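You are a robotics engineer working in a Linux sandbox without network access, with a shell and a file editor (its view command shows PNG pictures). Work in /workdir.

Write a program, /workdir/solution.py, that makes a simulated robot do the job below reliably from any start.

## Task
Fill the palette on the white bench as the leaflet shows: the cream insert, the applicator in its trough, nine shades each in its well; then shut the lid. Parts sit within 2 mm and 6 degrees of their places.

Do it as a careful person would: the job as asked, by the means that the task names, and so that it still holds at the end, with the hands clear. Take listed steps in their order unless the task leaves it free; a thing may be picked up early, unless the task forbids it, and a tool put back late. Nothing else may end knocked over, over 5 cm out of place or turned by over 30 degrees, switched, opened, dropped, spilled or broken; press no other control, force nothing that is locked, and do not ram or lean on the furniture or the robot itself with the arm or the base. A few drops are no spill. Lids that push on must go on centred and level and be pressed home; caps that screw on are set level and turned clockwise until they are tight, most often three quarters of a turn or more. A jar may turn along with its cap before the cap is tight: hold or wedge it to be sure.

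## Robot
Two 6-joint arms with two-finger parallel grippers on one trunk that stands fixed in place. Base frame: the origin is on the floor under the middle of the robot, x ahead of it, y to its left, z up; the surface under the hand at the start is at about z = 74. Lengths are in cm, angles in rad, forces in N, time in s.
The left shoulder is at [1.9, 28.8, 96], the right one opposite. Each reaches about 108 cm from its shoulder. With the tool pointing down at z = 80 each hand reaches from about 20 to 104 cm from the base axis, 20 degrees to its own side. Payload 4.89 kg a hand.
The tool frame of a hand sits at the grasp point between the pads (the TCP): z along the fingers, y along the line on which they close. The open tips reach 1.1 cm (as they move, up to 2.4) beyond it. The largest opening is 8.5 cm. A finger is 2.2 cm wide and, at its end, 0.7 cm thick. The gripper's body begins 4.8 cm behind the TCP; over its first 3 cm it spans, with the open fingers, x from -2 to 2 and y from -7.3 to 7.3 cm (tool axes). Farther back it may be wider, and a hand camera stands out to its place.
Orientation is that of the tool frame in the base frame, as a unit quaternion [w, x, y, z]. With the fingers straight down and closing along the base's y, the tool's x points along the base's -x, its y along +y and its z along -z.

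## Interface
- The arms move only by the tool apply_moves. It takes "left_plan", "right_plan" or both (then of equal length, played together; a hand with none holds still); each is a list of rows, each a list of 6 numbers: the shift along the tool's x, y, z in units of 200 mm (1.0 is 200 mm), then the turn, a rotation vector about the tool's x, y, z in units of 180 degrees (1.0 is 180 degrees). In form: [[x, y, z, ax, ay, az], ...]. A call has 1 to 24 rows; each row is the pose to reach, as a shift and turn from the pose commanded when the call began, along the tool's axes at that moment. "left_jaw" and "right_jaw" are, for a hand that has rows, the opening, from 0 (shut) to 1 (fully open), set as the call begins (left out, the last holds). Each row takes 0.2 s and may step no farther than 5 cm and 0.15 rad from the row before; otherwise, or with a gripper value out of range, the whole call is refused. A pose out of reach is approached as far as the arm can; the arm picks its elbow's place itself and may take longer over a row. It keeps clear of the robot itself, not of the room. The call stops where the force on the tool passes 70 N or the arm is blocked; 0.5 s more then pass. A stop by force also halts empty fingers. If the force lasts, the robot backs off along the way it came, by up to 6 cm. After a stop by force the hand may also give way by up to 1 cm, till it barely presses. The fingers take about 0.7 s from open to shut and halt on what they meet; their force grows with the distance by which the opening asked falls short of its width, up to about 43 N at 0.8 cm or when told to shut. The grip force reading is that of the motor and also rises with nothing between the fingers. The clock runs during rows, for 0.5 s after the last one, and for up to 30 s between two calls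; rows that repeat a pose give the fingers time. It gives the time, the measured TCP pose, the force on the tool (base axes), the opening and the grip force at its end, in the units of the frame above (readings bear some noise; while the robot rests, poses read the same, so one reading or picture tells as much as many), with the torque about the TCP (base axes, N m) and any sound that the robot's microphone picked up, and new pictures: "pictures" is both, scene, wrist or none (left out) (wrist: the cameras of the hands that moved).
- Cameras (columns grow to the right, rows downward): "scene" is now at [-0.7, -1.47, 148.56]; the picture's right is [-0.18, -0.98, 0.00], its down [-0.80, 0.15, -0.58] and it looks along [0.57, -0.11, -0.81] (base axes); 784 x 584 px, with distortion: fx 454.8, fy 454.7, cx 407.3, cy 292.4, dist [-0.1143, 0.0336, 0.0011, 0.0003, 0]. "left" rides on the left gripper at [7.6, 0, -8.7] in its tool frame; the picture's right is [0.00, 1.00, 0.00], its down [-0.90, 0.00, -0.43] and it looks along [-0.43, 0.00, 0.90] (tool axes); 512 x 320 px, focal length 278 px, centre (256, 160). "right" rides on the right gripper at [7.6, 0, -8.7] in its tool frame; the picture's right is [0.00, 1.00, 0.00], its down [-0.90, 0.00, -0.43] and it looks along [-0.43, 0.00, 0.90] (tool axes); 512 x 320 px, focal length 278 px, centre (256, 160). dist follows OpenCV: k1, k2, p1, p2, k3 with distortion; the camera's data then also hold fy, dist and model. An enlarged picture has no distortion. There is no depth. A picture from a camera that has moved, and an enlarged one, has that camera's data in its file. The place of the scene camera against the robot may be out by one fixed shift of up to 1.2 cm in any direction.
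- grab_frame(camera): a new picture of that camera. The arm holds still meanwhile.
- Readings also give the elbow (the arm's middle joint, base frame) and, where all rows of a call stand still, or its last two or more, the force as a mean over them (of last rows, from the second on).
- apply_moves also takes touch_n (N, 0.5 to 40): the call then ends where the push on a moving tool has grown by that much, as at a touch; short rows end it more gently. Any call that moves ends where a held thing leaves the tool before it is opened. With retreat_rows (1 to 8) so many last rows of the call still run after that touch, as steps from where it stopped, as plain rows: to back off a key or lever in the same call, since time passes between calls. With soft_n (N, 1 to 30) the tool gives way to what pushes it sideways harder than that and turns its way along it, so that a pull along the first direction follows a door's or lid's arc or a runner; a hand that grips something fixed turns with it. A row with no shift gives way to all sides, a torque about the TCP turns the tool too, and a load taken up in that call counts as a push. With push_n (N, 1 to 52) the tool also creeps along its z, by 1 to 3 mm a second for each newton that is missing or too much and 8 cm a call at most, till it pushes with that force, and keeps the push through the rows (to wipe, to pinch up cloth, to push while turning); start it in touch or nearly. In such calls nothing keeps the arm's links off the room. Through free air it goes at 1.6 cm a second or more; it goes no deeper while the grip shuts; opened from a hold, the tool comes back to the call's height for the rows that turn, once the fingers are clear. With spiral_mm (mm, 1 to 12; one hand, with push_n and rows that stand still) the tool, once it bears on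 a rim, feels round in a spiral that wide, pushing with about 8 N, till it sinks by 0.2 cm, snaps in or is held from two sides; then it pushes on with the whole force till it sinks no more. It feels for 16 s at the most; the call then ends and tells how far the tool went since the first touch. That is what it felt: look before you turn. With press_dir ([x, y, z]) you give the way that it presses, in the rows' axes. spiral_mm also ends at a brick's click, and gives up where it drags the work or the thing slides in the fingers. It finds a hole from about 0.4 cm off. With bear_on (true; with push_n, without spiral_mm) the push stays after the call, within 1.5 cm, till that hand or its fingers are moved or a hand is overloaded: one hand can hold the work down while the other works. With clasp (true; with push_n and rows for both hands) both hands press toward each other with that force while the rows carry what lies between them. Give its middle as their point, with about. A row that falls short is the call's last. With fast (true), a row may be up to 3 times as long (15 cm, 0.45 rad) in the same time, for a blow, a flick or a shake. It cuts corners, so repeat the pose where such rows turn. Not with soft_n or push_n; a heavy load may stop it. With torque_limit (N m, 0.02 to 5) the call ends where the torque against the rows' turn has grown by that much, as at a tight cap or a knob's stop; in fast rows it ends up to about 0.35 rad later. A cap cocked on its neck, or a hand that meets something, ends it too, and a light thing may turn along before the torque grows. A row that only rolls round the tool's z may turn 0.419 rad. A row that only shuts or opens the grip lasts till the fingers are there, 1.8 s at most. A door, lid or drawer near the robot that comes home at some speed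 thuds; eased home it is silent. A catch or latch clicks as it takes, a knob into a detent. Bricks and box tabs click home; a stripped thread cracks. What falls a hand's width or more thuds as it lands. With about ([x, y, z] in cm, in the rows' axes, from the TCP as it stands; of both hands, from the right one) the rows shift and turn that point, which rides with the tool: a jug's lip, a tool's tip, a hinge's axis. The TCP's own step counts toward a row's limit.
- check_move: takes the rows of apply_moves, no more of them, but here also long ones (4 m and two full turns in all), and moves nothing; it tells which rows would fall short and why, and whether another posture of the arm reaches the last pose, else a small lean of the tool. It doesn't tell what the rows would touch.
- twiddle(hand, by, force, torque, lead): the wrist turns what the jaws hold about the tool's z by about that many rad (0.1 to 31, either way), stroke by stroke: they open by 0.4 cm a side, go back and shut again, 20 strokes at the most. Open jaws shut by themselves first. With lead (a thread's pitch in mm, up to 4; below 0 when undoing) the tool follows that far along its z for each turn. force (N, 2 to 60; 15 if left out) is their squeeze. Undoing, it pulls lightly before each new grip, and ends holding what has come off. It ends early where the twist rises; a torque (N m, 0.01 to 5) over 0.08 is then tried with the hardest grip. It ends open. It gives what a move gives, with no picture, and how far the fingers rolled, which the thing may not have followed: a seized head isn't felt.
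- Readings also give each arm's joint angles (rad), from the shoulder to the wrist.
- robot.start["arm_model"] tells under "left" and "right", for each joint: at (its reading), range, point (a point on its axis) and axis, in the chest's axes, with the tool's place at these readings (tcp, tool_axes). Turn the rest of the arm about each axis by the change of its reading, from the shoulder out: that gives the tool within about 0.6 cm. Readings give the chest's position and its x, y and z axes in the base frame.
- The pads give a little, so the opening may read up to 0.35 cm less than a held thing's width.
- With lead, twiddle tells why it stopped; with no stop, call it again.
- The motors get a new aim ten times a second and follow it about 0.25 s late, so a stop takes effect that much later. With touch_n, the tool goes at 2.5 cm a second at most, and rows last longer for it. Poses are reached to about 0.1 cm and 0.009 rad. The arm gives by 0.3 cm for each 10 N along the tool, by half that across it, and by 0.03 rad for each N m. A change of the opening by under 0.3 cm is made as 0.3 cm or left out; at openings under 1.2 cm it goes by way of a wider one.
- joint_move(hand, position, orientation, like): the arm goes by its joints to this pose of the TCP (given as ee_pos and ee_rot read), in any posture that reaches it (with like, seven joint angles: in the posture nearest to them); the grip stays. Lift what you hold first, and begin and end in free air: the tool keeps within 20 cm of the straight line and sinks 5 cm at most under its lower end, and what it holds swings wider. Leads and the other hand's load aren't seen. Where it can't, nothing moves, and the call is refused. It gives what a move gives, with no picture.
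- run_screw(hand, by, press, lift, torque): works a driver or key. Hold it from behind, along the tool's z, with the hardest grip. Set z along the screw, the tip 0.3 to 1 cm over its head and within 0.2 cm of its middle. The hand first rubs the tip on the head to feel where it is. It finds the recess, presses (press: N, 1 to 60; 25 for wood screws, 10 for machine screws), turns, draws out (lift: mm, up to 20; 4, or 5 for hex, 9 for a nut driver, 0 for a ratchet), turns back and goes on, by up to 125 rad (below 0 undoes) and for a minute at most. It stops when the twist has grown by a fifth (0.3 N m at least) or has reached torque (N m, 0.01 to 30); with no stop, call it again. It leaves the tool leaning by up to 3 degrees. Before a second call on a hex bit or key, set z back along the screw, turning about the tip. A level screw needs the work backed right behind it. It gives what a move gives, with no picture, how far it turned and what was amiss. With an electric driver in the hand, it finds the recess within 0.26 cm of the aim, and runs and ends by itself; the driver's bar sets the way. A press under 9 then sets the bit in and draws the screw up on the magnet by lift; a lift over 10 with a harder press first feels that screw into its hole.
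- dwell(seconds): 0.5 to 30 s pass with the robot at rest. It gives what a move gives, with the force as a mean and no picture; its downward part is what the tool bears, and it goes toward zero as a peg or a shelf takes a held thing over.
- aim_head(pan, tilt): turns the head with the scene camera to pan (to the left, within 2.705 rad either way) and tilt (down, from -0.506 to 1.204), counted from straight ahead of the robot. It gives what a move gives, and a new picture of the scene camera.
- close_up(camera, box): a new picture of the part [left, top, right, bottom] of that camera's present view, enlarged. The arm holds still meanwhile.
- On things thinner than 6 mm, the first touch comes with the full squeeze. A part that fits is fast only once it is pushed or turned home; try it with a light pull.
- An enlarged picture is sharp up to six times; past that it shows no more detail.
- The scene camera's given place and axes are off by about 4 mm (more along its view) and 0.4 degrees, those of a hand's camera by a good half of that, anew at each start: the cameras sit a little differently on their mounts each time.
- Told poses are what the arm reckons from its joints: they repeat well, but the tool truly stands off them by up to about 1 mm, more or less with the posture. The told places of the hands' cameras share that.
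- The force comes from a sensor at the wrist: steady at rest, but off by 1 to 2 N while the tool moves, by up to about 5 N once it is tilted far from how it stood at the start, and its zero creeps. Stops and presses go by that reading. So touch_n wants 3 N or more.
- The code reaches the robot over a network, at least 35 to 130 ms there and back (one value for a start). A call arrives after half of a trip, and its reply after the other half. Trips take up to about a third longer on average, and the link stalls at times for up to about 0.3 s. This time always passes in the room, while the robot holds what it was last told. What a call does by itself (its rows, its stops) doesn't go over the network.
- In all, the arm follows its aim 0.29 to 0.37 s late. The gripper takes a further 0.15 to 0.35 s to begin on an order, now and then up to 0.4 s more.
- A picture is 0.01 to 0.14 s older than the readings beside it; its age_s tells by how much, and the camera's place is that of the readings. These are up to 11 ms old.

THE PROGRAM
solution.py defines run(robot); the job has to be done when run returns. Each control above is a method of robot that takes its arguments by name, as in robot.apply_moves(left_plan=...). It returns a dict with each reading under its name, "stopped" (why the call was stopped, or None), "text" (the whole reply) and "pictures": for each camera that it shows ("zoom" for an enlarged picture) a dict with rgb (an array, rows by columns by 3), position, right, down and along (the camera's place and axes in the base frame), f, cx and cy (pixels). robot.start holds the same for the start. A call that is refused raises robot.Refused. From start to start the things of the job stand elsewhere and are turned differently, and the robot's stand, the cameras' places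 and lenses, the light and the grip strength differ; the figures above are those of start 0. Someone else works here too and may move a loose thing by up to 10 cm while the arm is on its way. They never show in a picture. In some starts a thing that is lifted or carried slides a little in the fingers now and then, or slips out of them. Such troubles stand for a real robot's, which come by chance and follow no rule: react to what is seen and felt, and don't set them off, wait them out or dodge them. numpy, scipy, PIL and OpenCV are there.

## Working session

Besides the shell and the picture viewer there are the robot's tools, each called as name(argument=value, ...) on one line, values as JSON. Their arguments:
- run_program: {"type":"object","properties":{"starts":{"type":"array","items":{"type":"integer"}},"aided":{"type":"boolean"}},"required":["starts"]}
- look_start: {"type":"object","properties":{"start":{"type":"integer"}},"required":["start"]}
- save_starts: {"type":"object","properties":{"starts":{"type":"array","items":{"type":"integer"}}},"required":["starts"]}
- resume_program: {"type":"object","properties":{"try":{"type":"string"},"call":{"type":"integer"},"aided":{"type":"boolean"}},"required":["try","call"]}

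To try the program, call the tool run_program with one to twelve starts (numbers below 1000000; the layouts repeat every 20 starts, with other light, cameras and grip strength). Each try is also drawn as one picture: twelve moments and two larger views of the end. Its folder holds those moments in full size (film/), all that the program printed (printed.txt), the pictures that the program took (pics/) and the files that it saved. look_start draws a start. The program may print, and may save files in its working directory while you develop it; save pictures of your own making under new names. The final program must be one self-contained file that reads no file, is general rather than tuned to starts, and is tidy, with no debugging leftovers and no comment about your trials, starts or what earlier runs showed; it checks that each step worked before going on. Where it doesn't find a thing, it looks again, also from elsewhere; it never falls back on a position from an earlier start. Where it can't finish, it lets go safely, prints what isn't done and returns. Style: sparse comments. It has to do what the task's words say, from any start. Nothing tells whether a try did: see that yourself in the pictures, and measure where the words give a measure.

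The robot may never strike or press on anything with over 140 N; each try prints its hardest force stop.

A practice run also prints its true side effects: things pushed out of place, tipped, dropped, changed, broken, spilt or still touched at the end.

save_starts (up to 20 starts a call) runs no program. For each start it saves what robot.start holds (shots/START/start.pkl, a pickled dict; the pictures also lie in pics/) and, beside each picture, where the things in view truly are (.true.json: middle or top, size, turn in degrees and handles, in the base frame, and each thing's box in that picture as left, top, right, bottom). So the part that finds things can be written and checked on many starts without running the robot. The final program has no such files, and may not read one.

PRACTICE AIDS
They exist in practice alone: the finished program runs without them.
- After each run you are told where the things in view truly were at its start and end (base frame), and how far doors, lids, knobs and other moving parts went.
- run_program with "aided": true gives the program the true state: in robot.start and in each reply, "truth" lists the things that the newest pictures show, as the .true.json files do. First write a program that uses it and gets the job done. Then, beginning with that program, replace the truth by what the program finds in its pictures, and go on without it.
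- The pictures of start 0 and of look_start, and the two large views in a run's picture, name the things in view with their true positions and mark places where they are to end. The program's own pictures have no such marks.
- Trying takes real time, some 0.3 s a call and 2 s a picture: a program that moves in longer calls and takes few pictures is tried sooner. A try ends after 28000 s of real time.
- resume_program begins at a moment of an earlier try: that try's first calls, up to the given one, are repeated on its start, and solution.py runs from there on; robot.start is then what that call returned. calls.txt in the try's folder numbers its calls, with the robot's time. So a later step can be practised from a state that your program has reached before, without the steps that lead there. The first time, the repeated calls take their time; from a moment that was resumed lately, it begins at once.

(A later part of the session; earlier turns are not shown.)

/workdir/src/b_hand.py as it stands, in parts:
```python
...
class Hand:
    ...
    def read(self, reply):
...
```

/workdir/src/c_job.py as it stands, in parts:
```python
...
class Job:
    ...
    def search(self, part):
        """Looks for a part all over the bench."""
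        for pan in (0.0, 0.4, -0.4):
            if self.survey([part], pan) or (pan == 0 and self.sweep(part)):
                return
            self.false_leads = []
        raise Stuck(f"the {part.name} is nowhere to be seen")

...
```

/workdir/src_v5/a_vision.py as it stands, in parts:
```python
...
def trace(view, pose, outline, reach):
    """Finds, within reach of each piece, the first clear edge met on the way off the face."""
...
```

resume_program(try="044_start116", call=52, aided=true)

```text
start 116: the program ran to its end; ended at 242 s after 91 calls; force stops 1, the hardest at 70 N; side effects: none; picture: runs/045_start116/film.png
truly, at the start (base frame, cm): papaya palette middle [52.6, 2.5, 74.6], turned -166.0 degrees; nine well insert middle [60.0, -27.8, 75.4], turned -83.0 degrees; square ivory matte pan middle [48.9, 40.9, 75.5], turned -100.0 degrees; round peach metallic pan middle [50.7, -28.9, 75.5], turned -83.0 degrees; square lemon shimmer pan middle [43.9, -22.9, 75.5], turned -83.0 degrees; square pink metallic pan middle [52.6, 26.5, 75.5], turned -100.0 degrees; round coral red matte pan middle [47.8, 34.2, 75.5], turned -100.0 degrees; square marigold satin pan middle [45.5, -36.4, 75.5], turned -83.0 degrees; square lilac matte pan middle [54.9, 39.9, 75.5], turned -100.0 degrees; round berry glitter pan middle [49.9, -22.2, 75.5], turned -83.0 degrees; round cocoa satin pan middle [46.7, 27.5, 75.5], turned -100.0 degrees; sponge applicator middle [63.3, 31.6, 75.6], turned 170.0 degrees; left eyeshadow tray middle [57.3, 32.6, 74.8], turned -100.0 degrees; square fern shimmer pan middle [53.7, 33.2, 75.5], turned -100.0 degrees; square lagoon matte pan middle [51.5, -35.7, 75.5], turned -83.0 degrees;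 right eyeshadow tray middle [54.2, -28.5, 74.6], turned -83.0 degrees
truly, at the end (base frame, cm): papaya palette middle [52.6, 2.5, 74.6], turned -166.0 degrees; nine well insert middle [40.4, -2.4, 74.1], turned 13.0 degrees; square ivory matte pan middle [48.9, 40.9, 75.5], turned -100.0 degrees; round peach metallic pan middle [50.7, -28.9, 75.5], turned -83.0 degrees; square lemon shimmer pan middle [43.9, -22.9, 75.5], turned -83.0 degrees; square pink metallic pan middle [52.6, 26.5, 75.5], turned -100.0 degrees; round coral red matte pan middle [47.8, 34.2, 75.5], turned -100.0 degrees; square marigold satin pan middle [45.5, -36.4, 75.5], turned -83.0 degrees; square lilac matte pan middle [54.9, 39.9, 75.5], turned -100.0 degrees; round cocoa satin pan middle [46.7, 27.5, 75.5], turned -100.0 degrees; sponge applicator middle [63.3, 31.6, 75.6], turned 170.0 degrees; papaya palette lid middle [55.8, -10.0, 79.7], turned to 140.0 degrees (shut 0.0, open 140.0); round cobalt metallic pan middle [44.7, -29.6, 75.5], turned -83.0 degrees; right eyeshadow tray middle [54.2, -28.5, 74.6], turned -83.0 degrees; square lagoon matte pan middle [51.5, -35.7, 75.5], turned -83.0 degrees; square fern shimmer pan middle [53.7, 33.2, 75.5], turned -100.0 degrees
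truly, parts that move: papaya palette lid turns from 0 (shut) to 140 (open) degrees: 140 at the start, 140 to 140 on the way, 140 at the end
as now
   touch w 4.79 g 0 F 0.4 z 76.11 aim 76.11 tips 73.99 STOP
   jaw w 3.88 g 17 F 8.1 z 76.40 aim 76.26 tips 74.15 
   lifted w 3.09 g 0 F 0.0 z 76.68 aim 76.68 tips 74.34 STOP
   insert [40.4, -2.3, 74.1] t0 y14.0
stepwise
   touch w 4.90 g 0 F 0.4 z 76.12 aim 76.12 tips 74.02 STOP
   jaw w 4.05 g 8 F 1.6 z 76.25 aim 76.19 tips 74.03 
   jaw w 4.11 g 1 F 5.5 z 76.21 aim 76.20 tips 73.99 
   jaw w 3.84 g 18 F 8.8 z 76.45 aim 76.32 tips 74.20 
   lifted w 3.67 g 1 F -0.4 z 76.69 aim 76.69 tips 74.42 STOP
   insert [40.4, -2.3, 74.1] t0 y14.0
pressed
   touch w 4.83 g 0 F 0.6 z 76.10 aim 76.10 tips 73.99 STOP
   up w 4.83 g 0 F 3.0 z 76.10 aim 76.02 tips 73.99 
   jaw w 3.91 g 19 F 10.9 z 76.36 aim 76.19 tips 74.12 
   lifted w 4.15 g 0 F -0.3 z 76.68 aim 76.68 tips 74.47 STOP
   insert [40.4, -2.4, 74.1] t0 y13.0
raised
   touch w 4.79 g 0 F 0.5 z 76.12 aim 76.12 tips 74.00 STOP
   up w 4.79 g 0 F 0.3 z 76.25 aim 76.23 tips 74.13 
   jaw w 3.67 g 0 F -0.2 z 76.58 aim 76.58 tips 74.31 STOP
   lifted w 3.67 g 0 F -0.5 z 77.59 aim 77.58 tips 75.32 
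   insert [40.4, -2.3, 74.1] t0 y13.0
hard
   touch w 4.79 g 0 F 0.3 z 76.12 aim 76.12 tips 74.00 STOP
   jaw w 2.99 g 0 F -0.2 z 76.64 aim 76.64 tips 74.29 STOP
   lifted w 2.99 g 0 F -0.4 z 77.56 aim 77.60 tips 75.21 
   insert [40.4, -2.4, 74.1] t0 y13.0
```

```bash
cd /workdir && cat > t.py <<'EOF'
import glob,re,collections
res=collections.defaultdict(list)
for f in sorted(glob.glob('runs/0[1-4]*/trace.txt')):
    L=open(f).read().splitlines(); jaw=None
    for i,l in enumerate(L):
        if ' jaw ' in l and re.search(r'jaw (3.65|2.20|0.30|3\.\d+) -> \S+ (\S+)',l):
            m=re.search(r'jaw (\S+) -> (\S+) (\S+) lift (\S+)',l)
            if m[1] in('3.65','2.20','0.30'): jaw=m.groups()
        m=re.search(r'< grip\s+(\w+) (\w+) <\S+ \S+ (\S+) y\S+ t(\S+)>.*-> (\S+)',l)
        if m and float(m[3])<75.3 and float(m[4])<0.05:
            lost=any('left the tool' in k for k in L[i+1:i+3])
            kind=m[2] if m[2] in('insert','applicator') else 'pan'
            res[kind,round(float(m[3])*2)/2].append('%s:%s%s'%(f[5:8]+'/'+f.split('start')[1][:3].strip('/t'), 'X' if m[5]=='None' else 'L' if lost else 'ok', '(%s,%s)'%(jaw[1],jaw[3][:-1]) if jaw else '')); jaw=None
for k,v in sorted(res.items()): print(k,len(v),' '.join(v[-45:]))
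EOF
python3 t.py
```

```text
('applicator', 74.5) 8 021/17:ok(0.68,0.5) 029/11:X 029/11:X 029/11:X 029/11:X 031/10:X(0.68,0.6) 031/10:ok(0.68,1.0) 031/7:ok(0.68,0.0)
('applicator', 75.0) 22 016/14:X(2.56,0.2) 016/14:X 016/14:X 016/14:X 016/14:X 016/14:X 016/14:X 016/14:X 016/14:X 016/14:X 016/14:X 016/14:X 029/11:X(0.68,0.0) 029/11:X 029/11:X 029/11:X 029/11:X 029/11:X 029/11:X 029/11:X 031/0:ok(0.69,0.3) 032/0:ok(0.69,0.1)
('insert', 74.5) 16 044/116:X(3.81,7.8) 044/116:X(3.71,-0.2) 044/116:X(3.84,8.1) 044/116:X(3.67,0.5) 044/116:X(3.84,8.0) 044/116:X(3.81,7.6) 044/116:X(3.81,7.7) 044/116:X(3.40,1.3) 044/116:X(3.88,8.0) 044/116:X(3.84,7.4) 044/116:X(3.84,7.8) 044/116:X(3.26,3.3) 044/116:X(3.81,7.4) 044/116:X(3.84,7.9) 044/116:X(3.84,7.9) 044/116:X(3.84,7.1)
('insert', 75.5) 1 031/15:ok(4.04,6.0)
('pan', 74.5) 26 031/15:X(2.56,0.9) 031/15:ok(2.60,0.8) 031/15:ok(2.56,1.2) 031/3:X(2.56,0.4) 031/3:X 031/3:X 031/3:X 031/3:ok(2.59,0.5) 031/3:ok(2.56,0.6) 031/7:X(2.60,0.4) 031/7:X 031/7:X 031/7:X 031/7:ok(2.57,0.2) 031/7:X 032/10:ok(2.57,3.0) 032/15:ok(2.56,2.9) 032/3:ok(2.56,2.9) 032/3:ok(2.59,3.1) 032/3:ok(2.56,4.1) 032/7:ok(2.57,2.8) 032/7:ok(2.60,3.0) 035/114:ok(2.59,-0.7) 035/116:ok(2.58,3.1) 035/117:ok(2.55,3.9) 035/119:ok(2.55,0.1)
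('pan', 75.0) 52 013/0:X(2.24,0.5) 031/15:ok(2.56,0.5) 031/15:X(2.56,0.4) 031/15:X 031/15:X 031/15:ok(2.60,0.9) 031/7:X(2.57,-0.5) 031/7:X 031/7:X 031/7:X 031/7:X 031/7:X 031/7:X 031/7:X 031/7:X 031/7:X 032/0:ok(2.61,3.1) 032/10:ok(2.57,2.9) 032/10:ok(2.57,3.3) 032/15:ok(2.60,3.9) 032/15:ok(2.56,3.2) 032/3:X(2.56,0.4) 032/3:X 032/3:X 032/3:X 032/7:ok(2.60,2.7) 032/7:ok(2.60,2.6) 032/9:ok(2.56,3.1) 032/9:X(2.56,-0.6) 032/9:X 032/9:X 032/9:X 032/9:X 032/9:X 032/9:X 032/9:X 032/9:X 032/9:X 032/9:X 032/9:X 032/9:X 032/9:X 032/9:X 032/9:X 035/113:ok(2.55,3.3)
```

```bash
cd /workdir && ls && cat build.sh && wc -l src/*.py && cat src/b_hand.py
```

```text
__pycache__
aim.py
ap.py
apl.py
ba.py
ba2.py
build.sh
cl.py
col.py
col2.py
col3.py
collect10.py
dump10.py
dump10b.py
dumpl.py
ed.py
exp
exphead.py
explib.py
fix0.npy
ih.py
ih2.py
lay.py
layouts.txt
miss.py
mont.py
nv.py
ov.py
pics
pl.py
rel.py
rp.py
rt.py
runs
shots
shv.py
slide.py
sm.py
solution.py
src
src_v1
src_v2
src_v3
src_v4
src_v5
start0
t.py
t1.py
t10.py
t2.py
t3.py
t4.py
t5.py
t6.py
t7.py
t8.py
t9.py
tr.sh
truth.py
vt.py
vw.py
#!/bin/bash
# ./build.sh [extra files...]   or  ./build.sh final
cd /workdir
if [ "$1" = final ]; then cat src/a_vision.py src/b_hand.py src/c_job.py > solution.py
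else cat src/a_vision.py src/b_hand.py src/c_job.py src/d_debug.py "$@" > solution.py; fi
python3 -m py_compile solution.py && wc -l solution.py
  572 src/a_vision.py
  169 src/b_hand.py
  755 src/c_job.py
   94 src/d_debug.py
 1590 total


PALETTE, INSERT, APPLICATOR = Palette(), Insert(), Applicator()
PANS = [Pan(shade) for shade in WELLS]


# ---------------------------------------------------------------- hands

# A hand's pose is that of its grasp point with z up, y along the closing line and the camera toward -x.
FLIP = np.diag([-1.0, 1.0, -1.0])
FULL_OPENING, FINGER = 8.5, 0.72


def tip_reach(width):
    return float(np.interp(width, (0, 1.7, 2.6, 3.4, 4.3, 5.1, 6.8, 8.5),
                           (2.39, 2.43, 2.39, 2.31, 2.19, 2.07, 1.66, 1.08)))


def tips_at(point, yaw, width):
    return Pose.level(point + UP * tip_reach(width), yaw)


def tip_corners(width):
    return grid((-1.1, 1.1), np.array([-1, 1]) * (width / 2 + FINGER))


def footprints(width):
    """The ground that the fingertips need."""
    across = width / 2 + np.linspace(0, FINGER + 0.2, 6)
    return grid(np.linspace(-1.25, 1.25, 13), np.r_[-across, across])


def finger_boxes(width):
    half, tip = width / 2, -tip_reach(width)
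    slices = ((1.1, 0.8, 0.0, 1.6), (1.2, 1.3, 1.6, 3.2), (1.4, 2.4, 3.2, 4.4), (2.0, 3.4, 4.4, 6.5))
    return np.array([np.sort([[-x, side * (half + 0.12), tip + low], [x, side * (half + y), tip + high]], 0)
                     for side in (-1, 1) for x, y, low, high in slices])


def hand_boxes(width):
    links = min(7.3, width / 2 + 5)
    body = [[[-2, -links, 4.1], [2, links, 7.8]], [[-4, -5, 7.8], [4, 5, 40]], [[-9.5, -4.5, 6.9], [0, 4.5, 12]]]
    return np.r_[finger_boxes(width), body]


def between(start, goal, step):
    a, b = (np.r_[pose.p, pose.yaw, pose.swing] for pose in (start, goal))
    count = int(np.ceil(max(np.linalg.norm((b - a)[:3]) / step, np.linalg.norm((b - a)[3:]) / 0.12, 1e-3)))
    return [Pose.leaning(row[:3], row[3], row[4:]) for row in np.linspace(a, b, count + 1)[1:]]


def picture_of(reply):
    return next(iter(reply["pictures"].values()))


def zoom_box(frame, camera, point, half):
    """The part of a camera's frame that shows `half` cm to all sides of the point."""
    size = np.array(frame.image.shape[1::-1], float)
    q = camera.local(point)
    extent = size / 2 * np.clip(half * frame.focal / q[2] / (size[1] / 2), 1 / 6, 1)
    middle = np.clip(frame.focal * q[:2] / q[2] + frame.centre, extent, size - extent)
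    return [int(round(value)) for value in (*(middle - extent), *(middle + extent))]


class Hand:
    def __init__(self, robot, name, reply):
        self.robot, self.name, self.side = robot, name, 1 if name == "left" else -1
        self.clicked = False
        self.read(reply)
        self.aim = self.pose
        self.frame = View(picture_of(robot.grab_frame(camera=name)))
        self.camera_seat = self.pose.inverse() @ self.frame.told
        self.white, self.mount, self.rim = None, np.zeros(6), None
        self.middles = []
        self.parked, self.travel = False, np.zeros(3)

    def read(self, reply):
        w, x, y, z = reply[self.name + "_ee_rot"]
        self.pose = Pose(reply[self.name + "_ee_pos"], Rotation.from_quat([x, y, z, w]).as_matrix() @ FLIP)
        self.width = reply[self.name + "_gripper_width"]
        self.grip = reply[self.name + "_grip_force"]
        self.lift = reply[self.name + "_contact_force"][2]
        self.stopped = reply.get("stopped")
        self.clicked |= any("heard" in line and "click" in line for line in reply.get("text", "").splitlines())

    @property
    def tips(self):
        return self.pose.p[2] - tip_reach(self.width)

    @property
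    def middle(self):
        """Where along the closing line the camera has seen held things."""
        return float(np.median(self.middles)) if self.middles else 0.0

    @property
    def sides(self):
        """Three turns of the wrist that show a thing from different sides, the nearest first."""
        return np.array([1.5, 0, -1.5]) * (1 if self.aim.yaw > 0 else -1)

    def holds(self, part):
        return abs(self.width - part.width) < 0.2 and self.grip > 5

    def play(self, poses, width=None, **options):
        """One call through these poses. Tells whether it ran to its end."""
        changes = np.array([self.aim.change_to(pose) for pose in poses])
        options[self.name + "_plan"] = np.c_[changes[:, :3] @ FLIP / 20, changes[:, 3:] @ FLIP / np.pi].tolist()
        if width is not None:
            options[self.name + "_jaw"] = float(np.clip(width / FULL_OPENING, 0, 1))
        self.read(self.robot.apply_moves(**options))
        self.parked, self.travel = False, self.pose.p - self.aim.p
        lag = poses[-1].change_to(self.pose)
        arrived = not self.stopped and np.linalg.norm(lag[:3]) < 0.6 and np.linalg.norm(lag[3:]) < 0.04
        self.aim = poses[-1].nudged(lag / 2) if arrived else self.pose
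        return arrived

    def go(self, *goals, width=None, step=4.5, rest=0, **options):
        """Straight lines through the goals. Tells whether the hand got to the last."""
        poses = [pose for start, goal in zip((self.aim, *goals), goals) for pose in between(start, goal, step)]
        poses += poses[-1:] * rest
        return all(self.play(poses[k:k + 24], width, **options) for k in range(0, len(poses), 24))

    def go_to_height(self, z, **options):
        return self.go(self.aim.at_height(z), **options)

    def lowest(self, axes, part, held):
        """How high over the grasp point the lowest corner of the fingers or a held part lies."""
        tips = tip_corners(self.width) - UP * tip_reach(self.width)
        return float((np.r_[tips, part.corners(held)] @ axes[2]).min())

    def set_jaw(self, width):
        self.play([self.aim] * 3, width)

    def ease_jaw(self, start, end):
        """Moves the fingers in their least steps, as a long stroke would jolt what they touch."""
        for width in np.linspace(start, end, max(1, int(abs(end - start) / 0.31)) + 1)[1:]:
            self.set_jaw(width)

    def feel_to(self, goal, step=0.1):
        """Moves the hand gently. Tells whether it met something on the way."""
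        self.go(goal, step=step, touch_n=3)
        return bool(self.stopped)

    def feel_down_to(self, z, step=0.1):
        return self.feel_to(self.aim.at_height(z), step)

    def lift_off(self):
        self.go(self.aim.moved(0.6 * UP), step=0.12)

    def settle(self, goal, leeway=0.05):
        """Works the joints' friction out with small shakes until the hand stands on the goal."""
        for _ in range(7):
            error = self.pose.change_to(goal)
            if np.hypot(*error[:2]) < 0.022 and abs(error[2]) < leeway and abs(error[5]) < 0.004:
                return
            target = self.aim.nudged(0.7 * error)
            shakes = ((-0.15, 0.15, 0.1), (0.1, -0.1, 0), (-0.05, 0.05, 0), (0, 0, 0), (0, 0, 0))
            if not self.go(*[target.advanced(shake) for shake in shakes]):
                return

    def look_at_load(self, part):
        return self.look(self.pose([-0.6, 0, -2.4]), max(3.0, part.half[0] * 1.1))

    def look(self, point=None, half=None):
        if point is None:
            reply = self.robot.grab_frame(camera=self.name)
        else:
            box = zoom_box(self.frame, self.pose @ self.camera_seat, point, half)
            reply = self.robot.close_up(camera=self.name, box=box)
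        return View(picture_of(reply), self.white, self.mount, self.pose, finger_boxes(self.width))
```

```bash
cd /workdir && cat src/c_job.py
```

```text
# ---------------------------------------------------------------- the job

TOLERANCE, NUDGES = 0.2, 6
CARRY_HEIGHT, DROP_HEIGHT = 1.4, 0.05
SAFE_HEIGHT = 13.5
OVER_LEAFLET = BENCH + 33
FREE = (0.3, 0.3, 0.6, 0.2, 0.2, 0.1)
LEVEL = (0.15, 0.15, 0.01, 0.001, 0.001, 0.01)
LYING = (0.2, 0.2, 0.01, 0.001, 0.001, 0.03)
GRIPPED = (0.07, 0.06, 0.01, 0.003, 0.01, 0.02)
SLID = (0.004, 0.06, 0.25, 0.003, 0.02, 0.02)
LOOKALIKES = {"peach": "cocoa", "cocoa": "peach"}
PARTS = [INSERT, APPLICATOR, *PANS]


class Stuck(Exception):
    """The job can't go on."""


def yaws_like(yaw, period):
    """The wrist's turns that match a yaw, those with the camera toward the robot first."""
    period = period or np.pi / 12
    return sorted((y for y in wrap(yaw, period) + period * np.arange(-12, 13) if abs(y) < 2.2), key=abs)


def lid_edge(angle, length=LID_LENGTH):
    return np.array([0.0, HINGE_Y - length * np.cos(angle), length * np.sin(angle)])


OPEN_LID = np.array([lid_edge(LID_OPEN, length) + [x, 0, 0] for length in np.linspace(0.5, LID_LENGTH, 15)
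                     for x in np.linspace(-PALETTE_HALF[0], PALETTE_HALF[0], 13)])


def lid_gap(palette, poses, boxes):
    lid = palette(OPEN_LID)
    return min(inside_boxes(pose.local(lid), boxes).min() for pose in poses)


def over_rim(points):
    """Which points, in the palette's frame, lie over it but not over its pocket."""
    in_pocket = np.abs(points[:, :2] - [0, POCKET_Y]).max(1) < POCKET_HALF
    return (np.abs(points[:, :2]) < PALETTE_HALF).all(1) & ~in_pocket


def in_rim(points):
    """Which points, in the palette's frame, lie within its rim or its hinge."""
    return over_rim(points) & (points[:, 2] < np.where(points[:, 1] > HINGE_Y - 0.4, 0.3, -0.1))


def best_of(fits):
    return max(fits, key=lambda found: found[1])


class Job:
    def __init__(self, robot):
        self.robot = robot
        self.hands = [Hand(robot, name, robot.start) for name in ("left", "right")]
        self.seen, self.false_leads = {}, []
        self.drawn = np.zeros(3)
        self.placed, self.flaws, self.shaken = set(), {}, False

    @property
    def palette(self):
        return self.seen["palette"]

    @property
    def left_to_do(self):
        return [part for part in PARTS if part not in self.placed]

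    @property
    def safe(self):
        """The height of the grasp point at which the fingers pass over the open lid."""
        return BENCH + PALETTE_HEIGHT + SAFE_HEIGHT

    def place_of(self, hand, part):
        """Where a part's frame is to end."""
        if part is PALETTE:
            offset = np.zeros(3)
        elif part is APPLICATOR:
            offset = [0, TROUGH_Y, -0.5]
        else:
            offset = WELLS.get(part.name, 0) + np.array([0, POCKET_Y, -POCKET_DEPTH - part.heights[0]])
        return self.palette.at_height(hand.rim) @ Pose.level(offset, 0)

    # ------------------------------------------------------------ getting about

    def rise(self, hand):
        if hand.tips < BENCH + PALETTE_HEIGHT + 0.8:
            hand.lift_off()
        if hand.aim.p[2] < self.safe - 0.5:
            hand.go_to_height(self.safe)

    def park(self, hand):
        for _ in range(3):
            if hand.parked:
                return
            self.rise(hand)
            drawn_back = Pose.level([min(hand.aim.p[0], 55), *hand.aim.p[1:]], hand.aim.yaw)
            hand.parked = hand.go(drawn_back, Pose.level([55, 45 * hand.side, BENCH + 40], 0))
        if not hand.parked:
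            raise Stuck(f"the {hand.name} arm can't get out of the way")

    def nearer_hand(self, point):
        divide = self.palette.p[1] + 2 if "palette" in self.seen else 0.0
        hand, other = self.hands if point[1] > divide else self.hands[::-1]
        self.park(other)
        return hand

    def hand_for(self, point):
        hand = self.nearer_hand(point)
        if hand.rim is None:
            self.prepare(hand)
        return hand

    def fly(self, hand, goal, **options):
        """Over the lid to a pose, and gently down. Tells whether nothing was in the way."""
        self.rise(hand)
        level = max(self.safe, goal.p[2], hand.aim.p[2] if hand.aim.p[0] > 66 else 0)
        arrived = hand.go(hand.aim.at_height(max(level, hand.aim.p[2])), goal.at_height(level),
                          goal.at_height(max(self.safe, goal.p[2])), rest=1, **options)
        return arrived and (goal.p[2] >= self.safe or hand.go(goal, step=1, rest=1, touch_n=5))

    def look_down(self, hand, point, yaw, half=None, height=0.0, past=3.0, aside=0.0, **options):
        self.fly(hand, Pose.level([*point[:2], self.safe + height], yaw).advanced([past, aside, 0]), **options)
        return hand.look(point, half) if half else hand.look()

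    def look_from_high(self, hand, point, half, aside=0.0):
        return self.look_down(hand, point, 0.0, half, OVER_LEAFLET - self.safe, -3, aside)

    def route(self, hand, goal, boxes):
        """The shortest low way to the goal that keeps clear of the lid, else the way over it."""
        start = hand.aim
        margin = min(1.2, lid_gap(self.palette, (start, goal), boxes) - 0.15)

        def clear(a, b):
            return lid_gap(self.palette, between(a, b, 1.5), boxes) > margin

        def length(way):
            return sum(apart(a.p, b.p) + abs(a.yaw - b.yaw) for a, b in itertools.pairwise([start, *way, goal]))

        if clear(start, goal):
            return [goal]
        farthest = max(start.p[0], goal.p[0], self.palette.p[0] + 5) + 6
        stops = [Pose.level([x, y, max(start.p[2], goal.p[2])], yaw) for yaw in (start.yaw, goal.yaw)
                 for x, y, _ in self.palette(grid((-16, -13, -10.5, 0, 10.5, 13, 16), np.arange(-2, 31, 3.5)))
                 if np.hypot(x, y) > 33 and x < farthest]
        ways = itertools.product([a for a in stops if clear(start, a)], [b for b in stops if clear(b, goal)])
        over = start.at_height(self.safe + 1), goal.at_height(self.safe + 1)
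        return [*next((way for way in sorted(ways, key=length)[:400] if clear(*way)), over), goal]

    def carry(self, hand, part, held, goal):
        boxes = np.r_[hand_boxes(hand.width), part.boxes(held)]
        for stop in self.route(hand, goal, boxes):
            if not hand.go(stop, step=3, rest=1) or not hand.holds(part):
                return False
        return True

    # ------------------------------------------------------------ finding things

    def avoided(self, part):
        others = [self.seen[name].p for name in self.seen if name == LOOKALIKES.get(part.name)]
        return others + [place for name, place in self.false_leads if name == part.name]

    def lies_there(self, part, pose):
        """Whether views from several sides agree on a find, which they don't on a print on the leaflet."""
        hand, centre = self.nearer_hand(pose.p), np.array([*pose.p[:2], BENCH + 1.0])
        places = []
        for aside in (-8, 8, 0):
            match = part.spot(self.look_from_high(hand, centre, max(part.half) + 3, aside), centre, 2.5)
            if match and any(apart(match[1].p, place) < 1.0 for place in places):
                return True
            places += [match[1].p] if match else []
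        return False

    def best_match(self, part, searches):
        last = self.seen.get(part.name)
        for _ in range(3):
            matches = [match for view, centre, radius in searches
                       if (match := part.spot(view, centre, radius, self.avoided(part)))]
            if not matches:
                break
            score, pose = max(matches, key=lambda match: match[0] - (apart(match[1].p, last.p) / 150 if last else 0))
            if score > 0.8 or self.lies_there(part, pose):
                self.seen[part.name] = pose
                return True
            self.false_leads.append((part.name, pose.p))
        return False

    def survey(self, parts, pan=0.0):
        """Looks over the bench with the head camera."""
        for hand in self.hands:
            self.park(hand)
        frame = View(picture_of(self.robot.aim_head(pan=pan, tilt=0.92)))
        searches = []
        for y in (36, 0, -36):
            centre = np.array([57, y, BENCH + 1.4])
            reply = self.robot.close_up(camera="scene", box=zoom_box(frame, frame.camera, centre, 26))
            searches.append((View(picture_of(reply), frame.white), centre, 27))
        return all([self.best_match(part, searches) for part in parts])

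    def sweep(self, part):
        """Looks over the bench with the hands' cameras."""
        searches = []
        for hand, other in (self.hands, self.hands[::-1]):
            self.park(other)
            for x, y in itertools.product((40, 58, 74), (6, 34)):
                centre = np.array([x, y * hand.side, BENCH + 1.0])
                searches.append((self.look_from_high(hand, centre, 16), centre, 16))
        return self.best_match(part, searches)

    def look_around(self, hand, part, point):
        """Looks for a part from several sides of where it was."""
        centre = np.array([*point[:2], BENCH + 1.0])
        views = (self.look_down(hand, centre, yaw, 14, height=9, past=past)
                 for yaw, past in ((0, -3), (1.5, -3), (-1.5, -3), (0, -10)))
        return any(self.best_match(part, [(view, centre, 13)]) for view in views)

    def search(self, part):
        """Looks for a part all over the bench."""
        for pan in (0.0, 0.4, -0.4):
            if self.survey([part], pan) or (pan == 0 and self.sweep(part)):
                return
            self.false_leads = []
        raise Stuck(f"the {part.name} is nowhere to be seen")

    def measure_palette(self, hand, load=NO_BOXES):
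        for side, past in ((0, -2), (0, -2), (1, -2), (0, 1), (1, -5), (0, -2)):
            guess = self.palette.at_height(hand.rim or BENCH + PALETTE_HEIGHT)
            view = self.look_down(hand, guess.p, yaws_like(guess.yaw, QUARTER)[side], past=past).hidden_by(load)
            match = PALETTE.spot(view, guess.p, 12)
            if match and apart(match[1].p, guess.p) > 3:
                self.seen["palette"] = match[1]
            elif match:
                depth = 0.03 if hand.rim else 0.4
                pose, share = fit([view], PALETTE.outline, match[1], (0.3, 0.3, depth, 0.002, 0.002, 0.05), 0.5)
                if share > 0.6:
                    self.seen["palette"] = Pose.level([*pose.p[:2], guess.p[2]], pose.yaw)
                    return view
            else:
                self.search(PALETTE)
                self.park(self.hands[hand is self.hands[0]])
        raise Stuck("the palette can't be measured")

    def touch_front(self, hand, height):
        """Sets the fingertips on the palette's front wall, or on the lid over it. Gives their height."""
        yaw = yaws_like(self.palette.yaw + QUARTER, np.pi)[0]
        above = tips_at(self.palette([0, TROUGH_Y, height + 0.9]), yaw, 2.6)
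        return hand.tips if self.fly(hand, above, width=2.6) and hand.feel_down_to(above.p[2] - 1.8) else None

    def prepare(self, hand):
        """Feels the rim's height and learns, from views of the palette, how the camera sits on the hand."""
        for _ in range(3):
            hand.white = self.measure_palette(hand).white
            rim = self.touch_front(hand, 0.0)
            if rim is None:
                continue
            centre, yaw = self.palette.at_height(rim).p, yaws_like(self.palette.yaw, QUARTER)[0]
            hand.lift_off()
            hand.go(hand.aim.moved(3.5 * UP), Pose.level(centre + 7 * UP, yaw), rest=1)
            views = [hand.look()] + [self.look_down(hand, centre, turn, 10, past=-1) for turn in (1.4, 0, -1.4)]
            matches = [PALETTE.spot(view, centre, 2) for view in views]
            if all(matches):
                mount, pose, share = calibrate([(view, match[1]) for view, match in zip(views, matches)],
                                               PALETTE.outline, self.palette.at_height(rim))
                if share > 0.75:
                    hand.mount, hand.rim, self.seen["palette"] = mount, rim, pose
                    return
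        raise Stuck(f"the {hand.name} camera can't be checked against the palette")

    # ------------------------------------------------------------ picking up

    def is_perched(self, hand, part, pose):
        """Whether a part rests in its tray as it was laid out."""
        level = abs(pose.p[2] - hand.rim - part.perch) < 0.3 and not part.leans_much(pose)
        return level and apart(pose.p, self.palette.p) > 9

    def grips(self, hand, part, pose, palette, missed=(), views=()):
        """The hand's poses for taking a part that keep clear of the lid, the best first."""
        yaws, perched = yaws_like(pose.yaw, part.period), self.is_perched(hand, part, pose)
        shifts = [0.0] if perched and part is not INSERT else part.shifts
        views = () if perched or part is INSERT else views
        # Fingers that reach under a part may catch what it lies on.
        depth = part.depth if perched or pose.p[2] < hand.rim - 0.15 else 0.05 - part.heights[0]
        if part is INSERT and perched:
            # Fingers closing on the ribs that lie on the tray's rails would take the tray along.
            yaws = [yaw for yaw in yaws if abs(wrap(yaw - self.rails_bearing(pose), np.pi)) > QUARTER / 2]
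        swing = pose.swing * min(1.0, 0.6 / pose.tilt) if part.leans_much(pose) else 0 * UP
        uphill = np.cross(UP, pose.swing) / pose.tilt if part in PANS and pose.tilt > 0.09 else 0 * UP
        rated = []
        for yaw, shift in itertools.product(yaws, shifts):
            along = spin(UP * yaw)[:, 0] @ uphill
            tips = Pose.leaning(pose.p, yaw, swing).advanced([shift + 0.4 * along, -hand.middle, -depth])
            goal = tips.advanced(UP * tip_reach(part.width))
            gap = lid_gap(palette, [goal.moved(UP * rise) for rise in (0, 2.5, 5.5)], hand_boxes(part.opening))
            ground = tips(footprints(part.opening))
            clutter = np.concatenate([[0.0], *(view.roughness(ground) for view in views)]).mean()
            tried = sum(np.exp(-apart(goal.p, old.p) ** 2) for old in missed if abs(wrap(yaw - old.yaw, np.pi)) < 0.5)
            cost = 0.3 * abs(yaw) + 0.6 * abs(shift) + 4 * (uphill @ uphill - along ** 2) + 15 * clutter + 3 * tried
            rated.append((cost + (gap < 1.2) + 3 * in_rim(palette.local(ground)).any(), gap, goal))
        rated.sort(key=lambda grip: grip[0])
        return [goal for cost, gap, goal in rated if gap > 0.4 and cost < rated[0][0] + 3.5]

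    def rails_bearing(self, insert):
        """The rails under the insert point to the nearest pan."""
        ways = [self.seen[pan.name].p - insert.p for pan in PANS if pan.name in self.seen]
        x, y, _ = min(ways, key=np.linalg.norm, default=insert.R[:, 0])
        return np.arctan2(y, x)

    def slide_palette(self, hand, shift):
        """Draws the palette over the bench with the fingertips on its front wall."""
        self.measure_palette(hand)
< truncated lines 314-468 >
...lf, hand, part, place):
        """Takes note of where the palette stands, from where a part's place was found."""
        self.seen["palette"] = mean_pose([place @ self.place_of(hand, part).inverse() @ self.place_of(hand, PALETTE)])

    def sight(self, hand, part, held):
        """Measures the held part and its place from close by. Gives the part's pose and whether the place shows."""
        view = hand.look_at_load(part)
        held = self.in_hand(hand, view, part, held, SLID)
        if part not in PANS:
            view = hand.look()
        place = self.find_place(hand, view.hidden_by(part.boxes(held)), part)
        if place:
            self.follow(hand, part, place)
        return held, place is not None

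    def stand_over(self, hand, part, held, yaw, height):
        """The hand's pose that has the part level over its place and nothing lower than `height` over the rim."""
        place = self.place_of(hand, part)
        yaw += wrap(place.yaw - held.yaw - yaw, part.period) if part.period else 0.0
        axes = spin(UP * yaw) @ spin(-held.swing * part.leans_much(held))
        middle = axes @ held(UP * sum(part.heights) / 2)
        return Pose([*(place.p - middle)[:2], hand.rim + height - hand.lowest(axes, part, held)], axes)

    def line_up(self, hand, part, held, yaw):
        """Lowers a part to just over its place and trims its stand on what the camera shows."""
        goal = self.stand_over(hand, part, held, yaw, DROP_HEIGHT)
        hand.go(goal.at_height(hand.aim.p[2]))
        hand.go(goal.moved(0.6 * UP), step=1)
        if hand.feel_down_to(goal.p[2], 0.15):
            return False, held
        for _ in range(3):
            hand.settle(goal, 0.035)
            if not hand.holds(part):
                break
            if part is not INSERT:
                held, _ = self.sight(hand, part, held)
            goal = self.stand_over(hand, part, held, yaw, DROP_HEIGHT)
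            error = hand.pose.change_to(goal)
            if np.hypot(*error[:2]) < 0.04 and abs(error[5]) * part.half[0] < 0.04 and abs(error[2]) < 0.05:
                break
        return hand.holds(part), held

    def put_in(self, hand, part, held):
        """Carries a part to its place and lets it go there, unless it is lost on the way."""
        for _ in range(6):
            if hand.holds(part):
                hand.go_to_height(hand.rim + CARRY_HEIGHT - hand.lowest(hand.aim.R, part, held), step=0.6)
            if not hand.holds(part):
                return
            yaw = yaws_like(self.palette.yaw, part.period or QUARTER)[0]
            lookout = self.stand_over(hand, part, held, yaw, CARRY_HEIGHT)
            if not self.carry(hand, part, held, lookout):
                continue
            if part is INSERT:
                # Right over the pocket, the insert would hide its edges.
                aside = np.copysign(1.0, -lookout.R[:, 1] @ self.palette.R[:, 1])
                hand.go(lookout.moved(spin(UP * yaw) @ [0.9, aside, -0.6]), step=1, rest=1)
            held, found = self.sight(hand, part, held)
            if not found or PALETTE.rim_share(hand.look().hidden_by(part.boxes(held)), self.palette) < 0.6:
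                self.measure_palette(hand, part.boxes(held))
                self.fly(hand, self.stand_over(hand, part, held, yaw, CARRY_HEIGHT))
                continue
            ready, held = self.line_up(hand, part, held, yaw)
            if ready:
                if part is INSERT:
                    hand.feel_down_to(hand.aim.p[2] - 0.1 - POCKET_DEPTH)
                hand.set_jaw(part.loose)
                return
        raise Stuck(f"the {part.name} can't be brought to its place")

    def inspect(self, hand, part, half):
        """Views of a part's place from three sides, each set right on the edges around that place."""
        for _ in range(2):
            views = [self.look_down(hand, self.place_of(hand, part).p, yaw, half, past=-3) for yaw in hand.sides]
            found = {view: place for view in views if (place := self.find_place(hand, view, part))}
            if len(found) > 1:
                self.follow(hand, part, mean_pose(list(found.values())))
                for view, place in found.items():
                    view.camera = self.place_of(hand, part) @ place.inverse() @ view.camera
                return list(found)
            self.measure_palette(hand)
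        return []

    def check(self, hand, part, views):
        """A part's pose in the views, or None if it isn't near its place."""
        place = self.place_of(hand, part)
        if part is APPLICATOR:
            pose, share = best_of([fit(views, part.on_dark, place.advanced(shift), LYING, 0.3, 0.005)
                                   for shift in grid((-0.25, 0.25), (-0.3, 0, 0.3))])
            tilt = part.upright(fit(views, part.on_dark, pose, FREE, 0.3, 0.005)[0]).tilt
            return pose if share > 0.5 and tilt < 0.04 else None
        pose, share = self.measure(part, views, [place], (0.2, 0.2, 0.3, 0.1, 0.1, 0.05), 0.2, 0.005)
        if share < 0.75:
            guesses = [match[1] for view in views if (match := part.spot(view, place.p + 0.2 * UP, 1.5))]
            pose, share = best_of([(pose, share), self.measure(part, views, guesses, FREE, 0.3, 0.005)])
        return pose if share > 0.5 else None

    def is_seated(self, hand, part, pose):
        place = self.place_of(hand, part)
        highest = pose.p[2] + part.half[0] * pose.tilt
        return apart(pose.p, place.p) < (0.14 if part is APPLICATOR else 0.25) and highest < place.p[2] + 0.19

    def stand_to_shove(self, hand, part, yaw, shift, opening):
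        """The hand's pose over a well with each fingertip as low as what lies under it allows."""
        well = Pose.level(self.place_of(hand, part).p, yaw).advanced(shift)
        on_rim = over_rim(self.palette.local(well(tip_corners(opening)))).reshape(2, 2).any(0)
        heights = np.where(on_rim, -0.03, -0.1)
        roll = (heights[1] - heights[0]) / (part.width + FINGER)
        tips = well.at_height(hand.rim + heights.mean()).nudged([0, 0, 0, roll, 0, 0])
        return tips.advanced(UP * tip_reach(part.width))

    def shove_home(self, hand, part, pose, place, lower):
        """Narrows the fingers over a well, which shoves a pan that rests on its ribs until it drops in."""
        raised = pose.p - place.p - PAN_HALF * pose.R[:, 2]
        across, along, _ = np.abs(raised @ place.R)
        yaw = yaws_like(place.yaw + QUARTER * (across > along), np.pi)[0]
        x, y, _ = Pose.level(place.p, yaw).local(pose.p)
        skew = abs(wrap(pose.yaw - place.yaw, QUARTER)) if part.period else 0.0
        opening = 2 * (PAN_HALF * (np.cos(skew) + np.sin(skew)) + abs(y) + 0.3)
        shift = [x, -hand.middle - 0.06 * np.sign(raised @ spin(UP * yaw)[:, 1]), 0]
        if not self.fly(hand, self.stand_to_shove(hand, part, yaw, shift, opening).moved(0.7 * UP), width=opening):
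            return
        view = hand.look_at_load(part).hidden_by(part.boxes(hand.pose.inverse() @ pose))
        if place := self.find_place(hand, view, part):
            self.follow(hand, part, place)
        goal = self.stand_to_shove(hand, part, yaw, shift, opening).moved(-lower * UP)
        hand.settle(goal.moved(0.5 * UP))
        if not hand.feel_down_to(goal.p[2] + 0.08):
            hand.settle(goal, 0.025)
            hand.ease_jaw(opening, part.loose)
            hand.lift_off()
            hand.set_jaw(opening)

    def slide_home(self, hand, pose, place):
        """Slides the applicator along its trough by closing the fingers, one on it and one at the palette's side."""
        yaw, opening, gap = yaws_like(place.yaw + QUARTER, np.pi)[0], 4.8, 0.25
        x, y, _ = place.local(pose.p)
        tips = Pose.level(place([-np.sign(x) * (PALETTE_HALF[0] + gap - opening / 2), y, 1.2]), yaw)
        # Only the corner of a leaning finger gets into the trough.
        front = np.sign(tips.R[:, 0] @ -place.R[:, 1])
        above = tips.nudged([0, 0, 0, 0, 0.3 * front, 0]).advanced([-0.65 * front, -hand.middle, tip_reach(opening)])
        if self.fly(hand, above, width=opening):
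            hand.settle(above)
            if hand.feel_down_to(above.p[2] - 1.3, 0.06):
                hand.go(hand.aim.moved(-0.2 * UP), rest=2)
                hand.ease_jaw(opening, opening - gap - abs(x) - 0.17)

    def roll_home(self, hand, pose, place):
        """Rolls the applicator in its trough with one fingertip; the other hangs outside the palette."""
        yaw, opening = yaws_like(place.yaw, np.pi)[0], 3.4
        x, y, _ = place.local(pose.p)
        start = np.clip(1.5 * y, -0.33, 0.33)
        stroke = np.clip(-np.sign(y) * max(0.4, 2 * abs(y)), -0.36 - start, 0.36 - start)
        above = tips_at(place([x, start - (opening + FINGER) / 2, 1.2]), yaw, opening)
        if self.fly(hand, above, width=opening) and hand.feel_down_to(above.p[2] - 1.1, 0.06):
            hand.go(hand.aim.moved(-0.1 * UP), rest=1)
            hand.go(hand.aim.moved(stroke * place.R[:, 1]), step=0.1, rest=1)

    def seat(self, hand, part):
        """Checks a part that was let go and nudges it home if need be."""
        for nudges in range(NUDGES + 1):
            views = self.inspect(hand, part, max(part.half) + 2)
            pose = self.check(hand, part, views) if views else None
            if pose is None:
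                return False
            self.seen[part.name], place = pose, self.place_of(hand, part)
            self.flaws.pop(part, None)
            if self.is_seated(hand, part, pose):
                return True
            x, y, _ = np.abs(place.local(pose.p))
            if part is APPLICATOR and nudges == NUDGES:
                # In its trough it can't be gripped again.
                self.flaws[part] = np.hypot(x, y)
                return True
            if part is APPLICATOR:
                (self.roll_home if y > min(x, 0.12) else self.slide_home)(hand, pose, place)
            elif part in PANS and np.hypot(x, y) < 1.2 and nudges < NUDGES:
                self.shove_home(hand, part, pose, place, min(0.02 * nudges, 0.07))
            else:
                return False
            self.shaken = True

    def fill(self, part, fumbled):
        for tries in range(7):
            self.shaken |= fumbled or tries > 0
            hand, held = self.pick(part, fumbled or tries > 0)
            if held:
                self.put_in(hand, part, held)
                # A hand that loses its load runs on a little.
                overrun = hand.travel * min(1.0, 5 / (np.linalg.norm(hand.travel) + 0.01))
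                self.seen[part.name] = Pose.level(hand.pose(held.p) - overrun, hand.pose.yaw).at_height(hand.rim)
                hand.lift_off()
                hand.set_jaw(part.opening)
            if apart(self.seen[part.name].p, self.place_of(hand, part).p) < 3 and self.seat(hand, part):
                self.placed.add(part)
                return
        raise Stuck(f"the {part.name} won't sit in its place")

    def go_over(self):
        """Looks whether the parts put in so far still sit in their places; any that doesn't is to be done again."""
        hand, self.shaken = self.hand_for(self.palette.p), False
        views = self.inspect(hand, INSERT, 8)
        for part in [part for part in PARTS if part in self.placed]:
            pose = self.check(hand, part, views) if views else None
            if not (pose and self.is_seated(hand, part, pose)) and not self.seat(hand, part):
                self.placed.remove(part)

    # ------------------------------------------------------------ the lid

    def swing_lid(self, hand):
        """Forks the fingers over the lid's edge, lifts it past upright and lets it down."""
        opening, yaw = 5.0, yaws_like(self.palette.yaw, np.pi)[0]

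        def fork(degrees, side):
            angle = np.radians(degrees)
            depth = 1.6 if degrees > 45 else min(1.6, opening * np.tan(angle) - 0.3)
            return tips_at(self.palette(lid_edge(angle) - [0, side * (opening / 2 - 0.2), depth]), yaw, opening)

        if not self.fly(hand, fork(140, 0.6), width=opening):
            return
        hand.go(*[fork(degrees, 1) for degrees in range(140, 79, -10)], step=1)
        hand.go(*[fork(degrees, -1) for degrees in (60, 50, 40, 30, 20, 15, 10, 6)], step=0.7)
        hand.go(hand.aim.moved(-1.5 * self.palette.R[:, 1]), step=0.3)

    def press_lid(self, hand):
        """Presses the lid's front until it is home. Tells whether it is."""
        if self.touch_front(hand, 2.0) is None and not hand.feel_down_to(hand.aim.p[2] - 2.0):
            return False
        if hand.tips < hand.rim + LID_SHUT_HEIGHT / 2:
            return False
        for _ in range(14):
            if hand.lift > 42 or (hand.lift > 10 and hand.clicked and hand.tips < hand.rim + LID_SHUT_HEIGHT + 0.1):
                break
            hand.go(hand.aim.moved(-0.25 * UP), step=0.1, rest=1)
        hand.go(hand.aim.moved(1.5 * UP), step=0.2)
        return hand.feel_down_to(hand.aim.p[2] - 2.0) and abs(hand.tips - hand.rim - LID_SHUT_HEIGHT) < 0.15

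    def shut_lid(self):
        for _ in range(3):
            hand = self.hand_for(self.palette(lid_edge(LID_OPEN)))
            self.measure_palette(hand)
            hand.clicked = False
            self.swing_lid(hand)
            if self.press_lid(hand) or self.press_lid(hand):
                return
        raise Stuck("the lid won't shut")

    # ------------------------------------------------------------ the whole

    def do(self):
        self.survey([PALETTE, *PARTS])
        if "palette" not in self.seen:
            self.search(PALETTE)
        handled = set()
        for _ in range(4 * len(PARTS)):
            if self.shaken and self.placed:
                self.go_over()
            elif self.left_to_do:
                part = self.left_to_do[0]
                self.fill(part, part in handled)
                handled.add(part)
                self.shaken |= not self.left_to_do
            elif np.linalg.norm(self.drawn) > 4:
                self.slide_palette(self.hand_for(self.palette.p), -0.6 * self.drawn)
                self.drawn = np.zeros(3)
            else:
                return self.shut_lid()
        raise Stuck("not all parts stay in their places")

    def let_go(self):
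        for hand in self.hands:
            if hand.grip > 5 and hand.width > 0.4:
                hand.feel_down_to(BENCH + tip_reach(hand.width), 0.2)
                hand.set_jaw(hand.width + 1)
            self.park(hand)


def run(robot):
    job = Job(robot)
    try:
        job.do()
    except (Stuck, robot.Refused) as reason:
        undone = [part.name for part in job.left_to_do] + ["lid"]
        print(f"Stopped: {reason}. Not done: {', '.join(undone)}.")
    for part, error in job.flaws.items():
        if error > TOLERANCE:
            print(f"Not done: the {part.name} lies {10 * error:.1f} mm off its place.")
    job.let_go()
```

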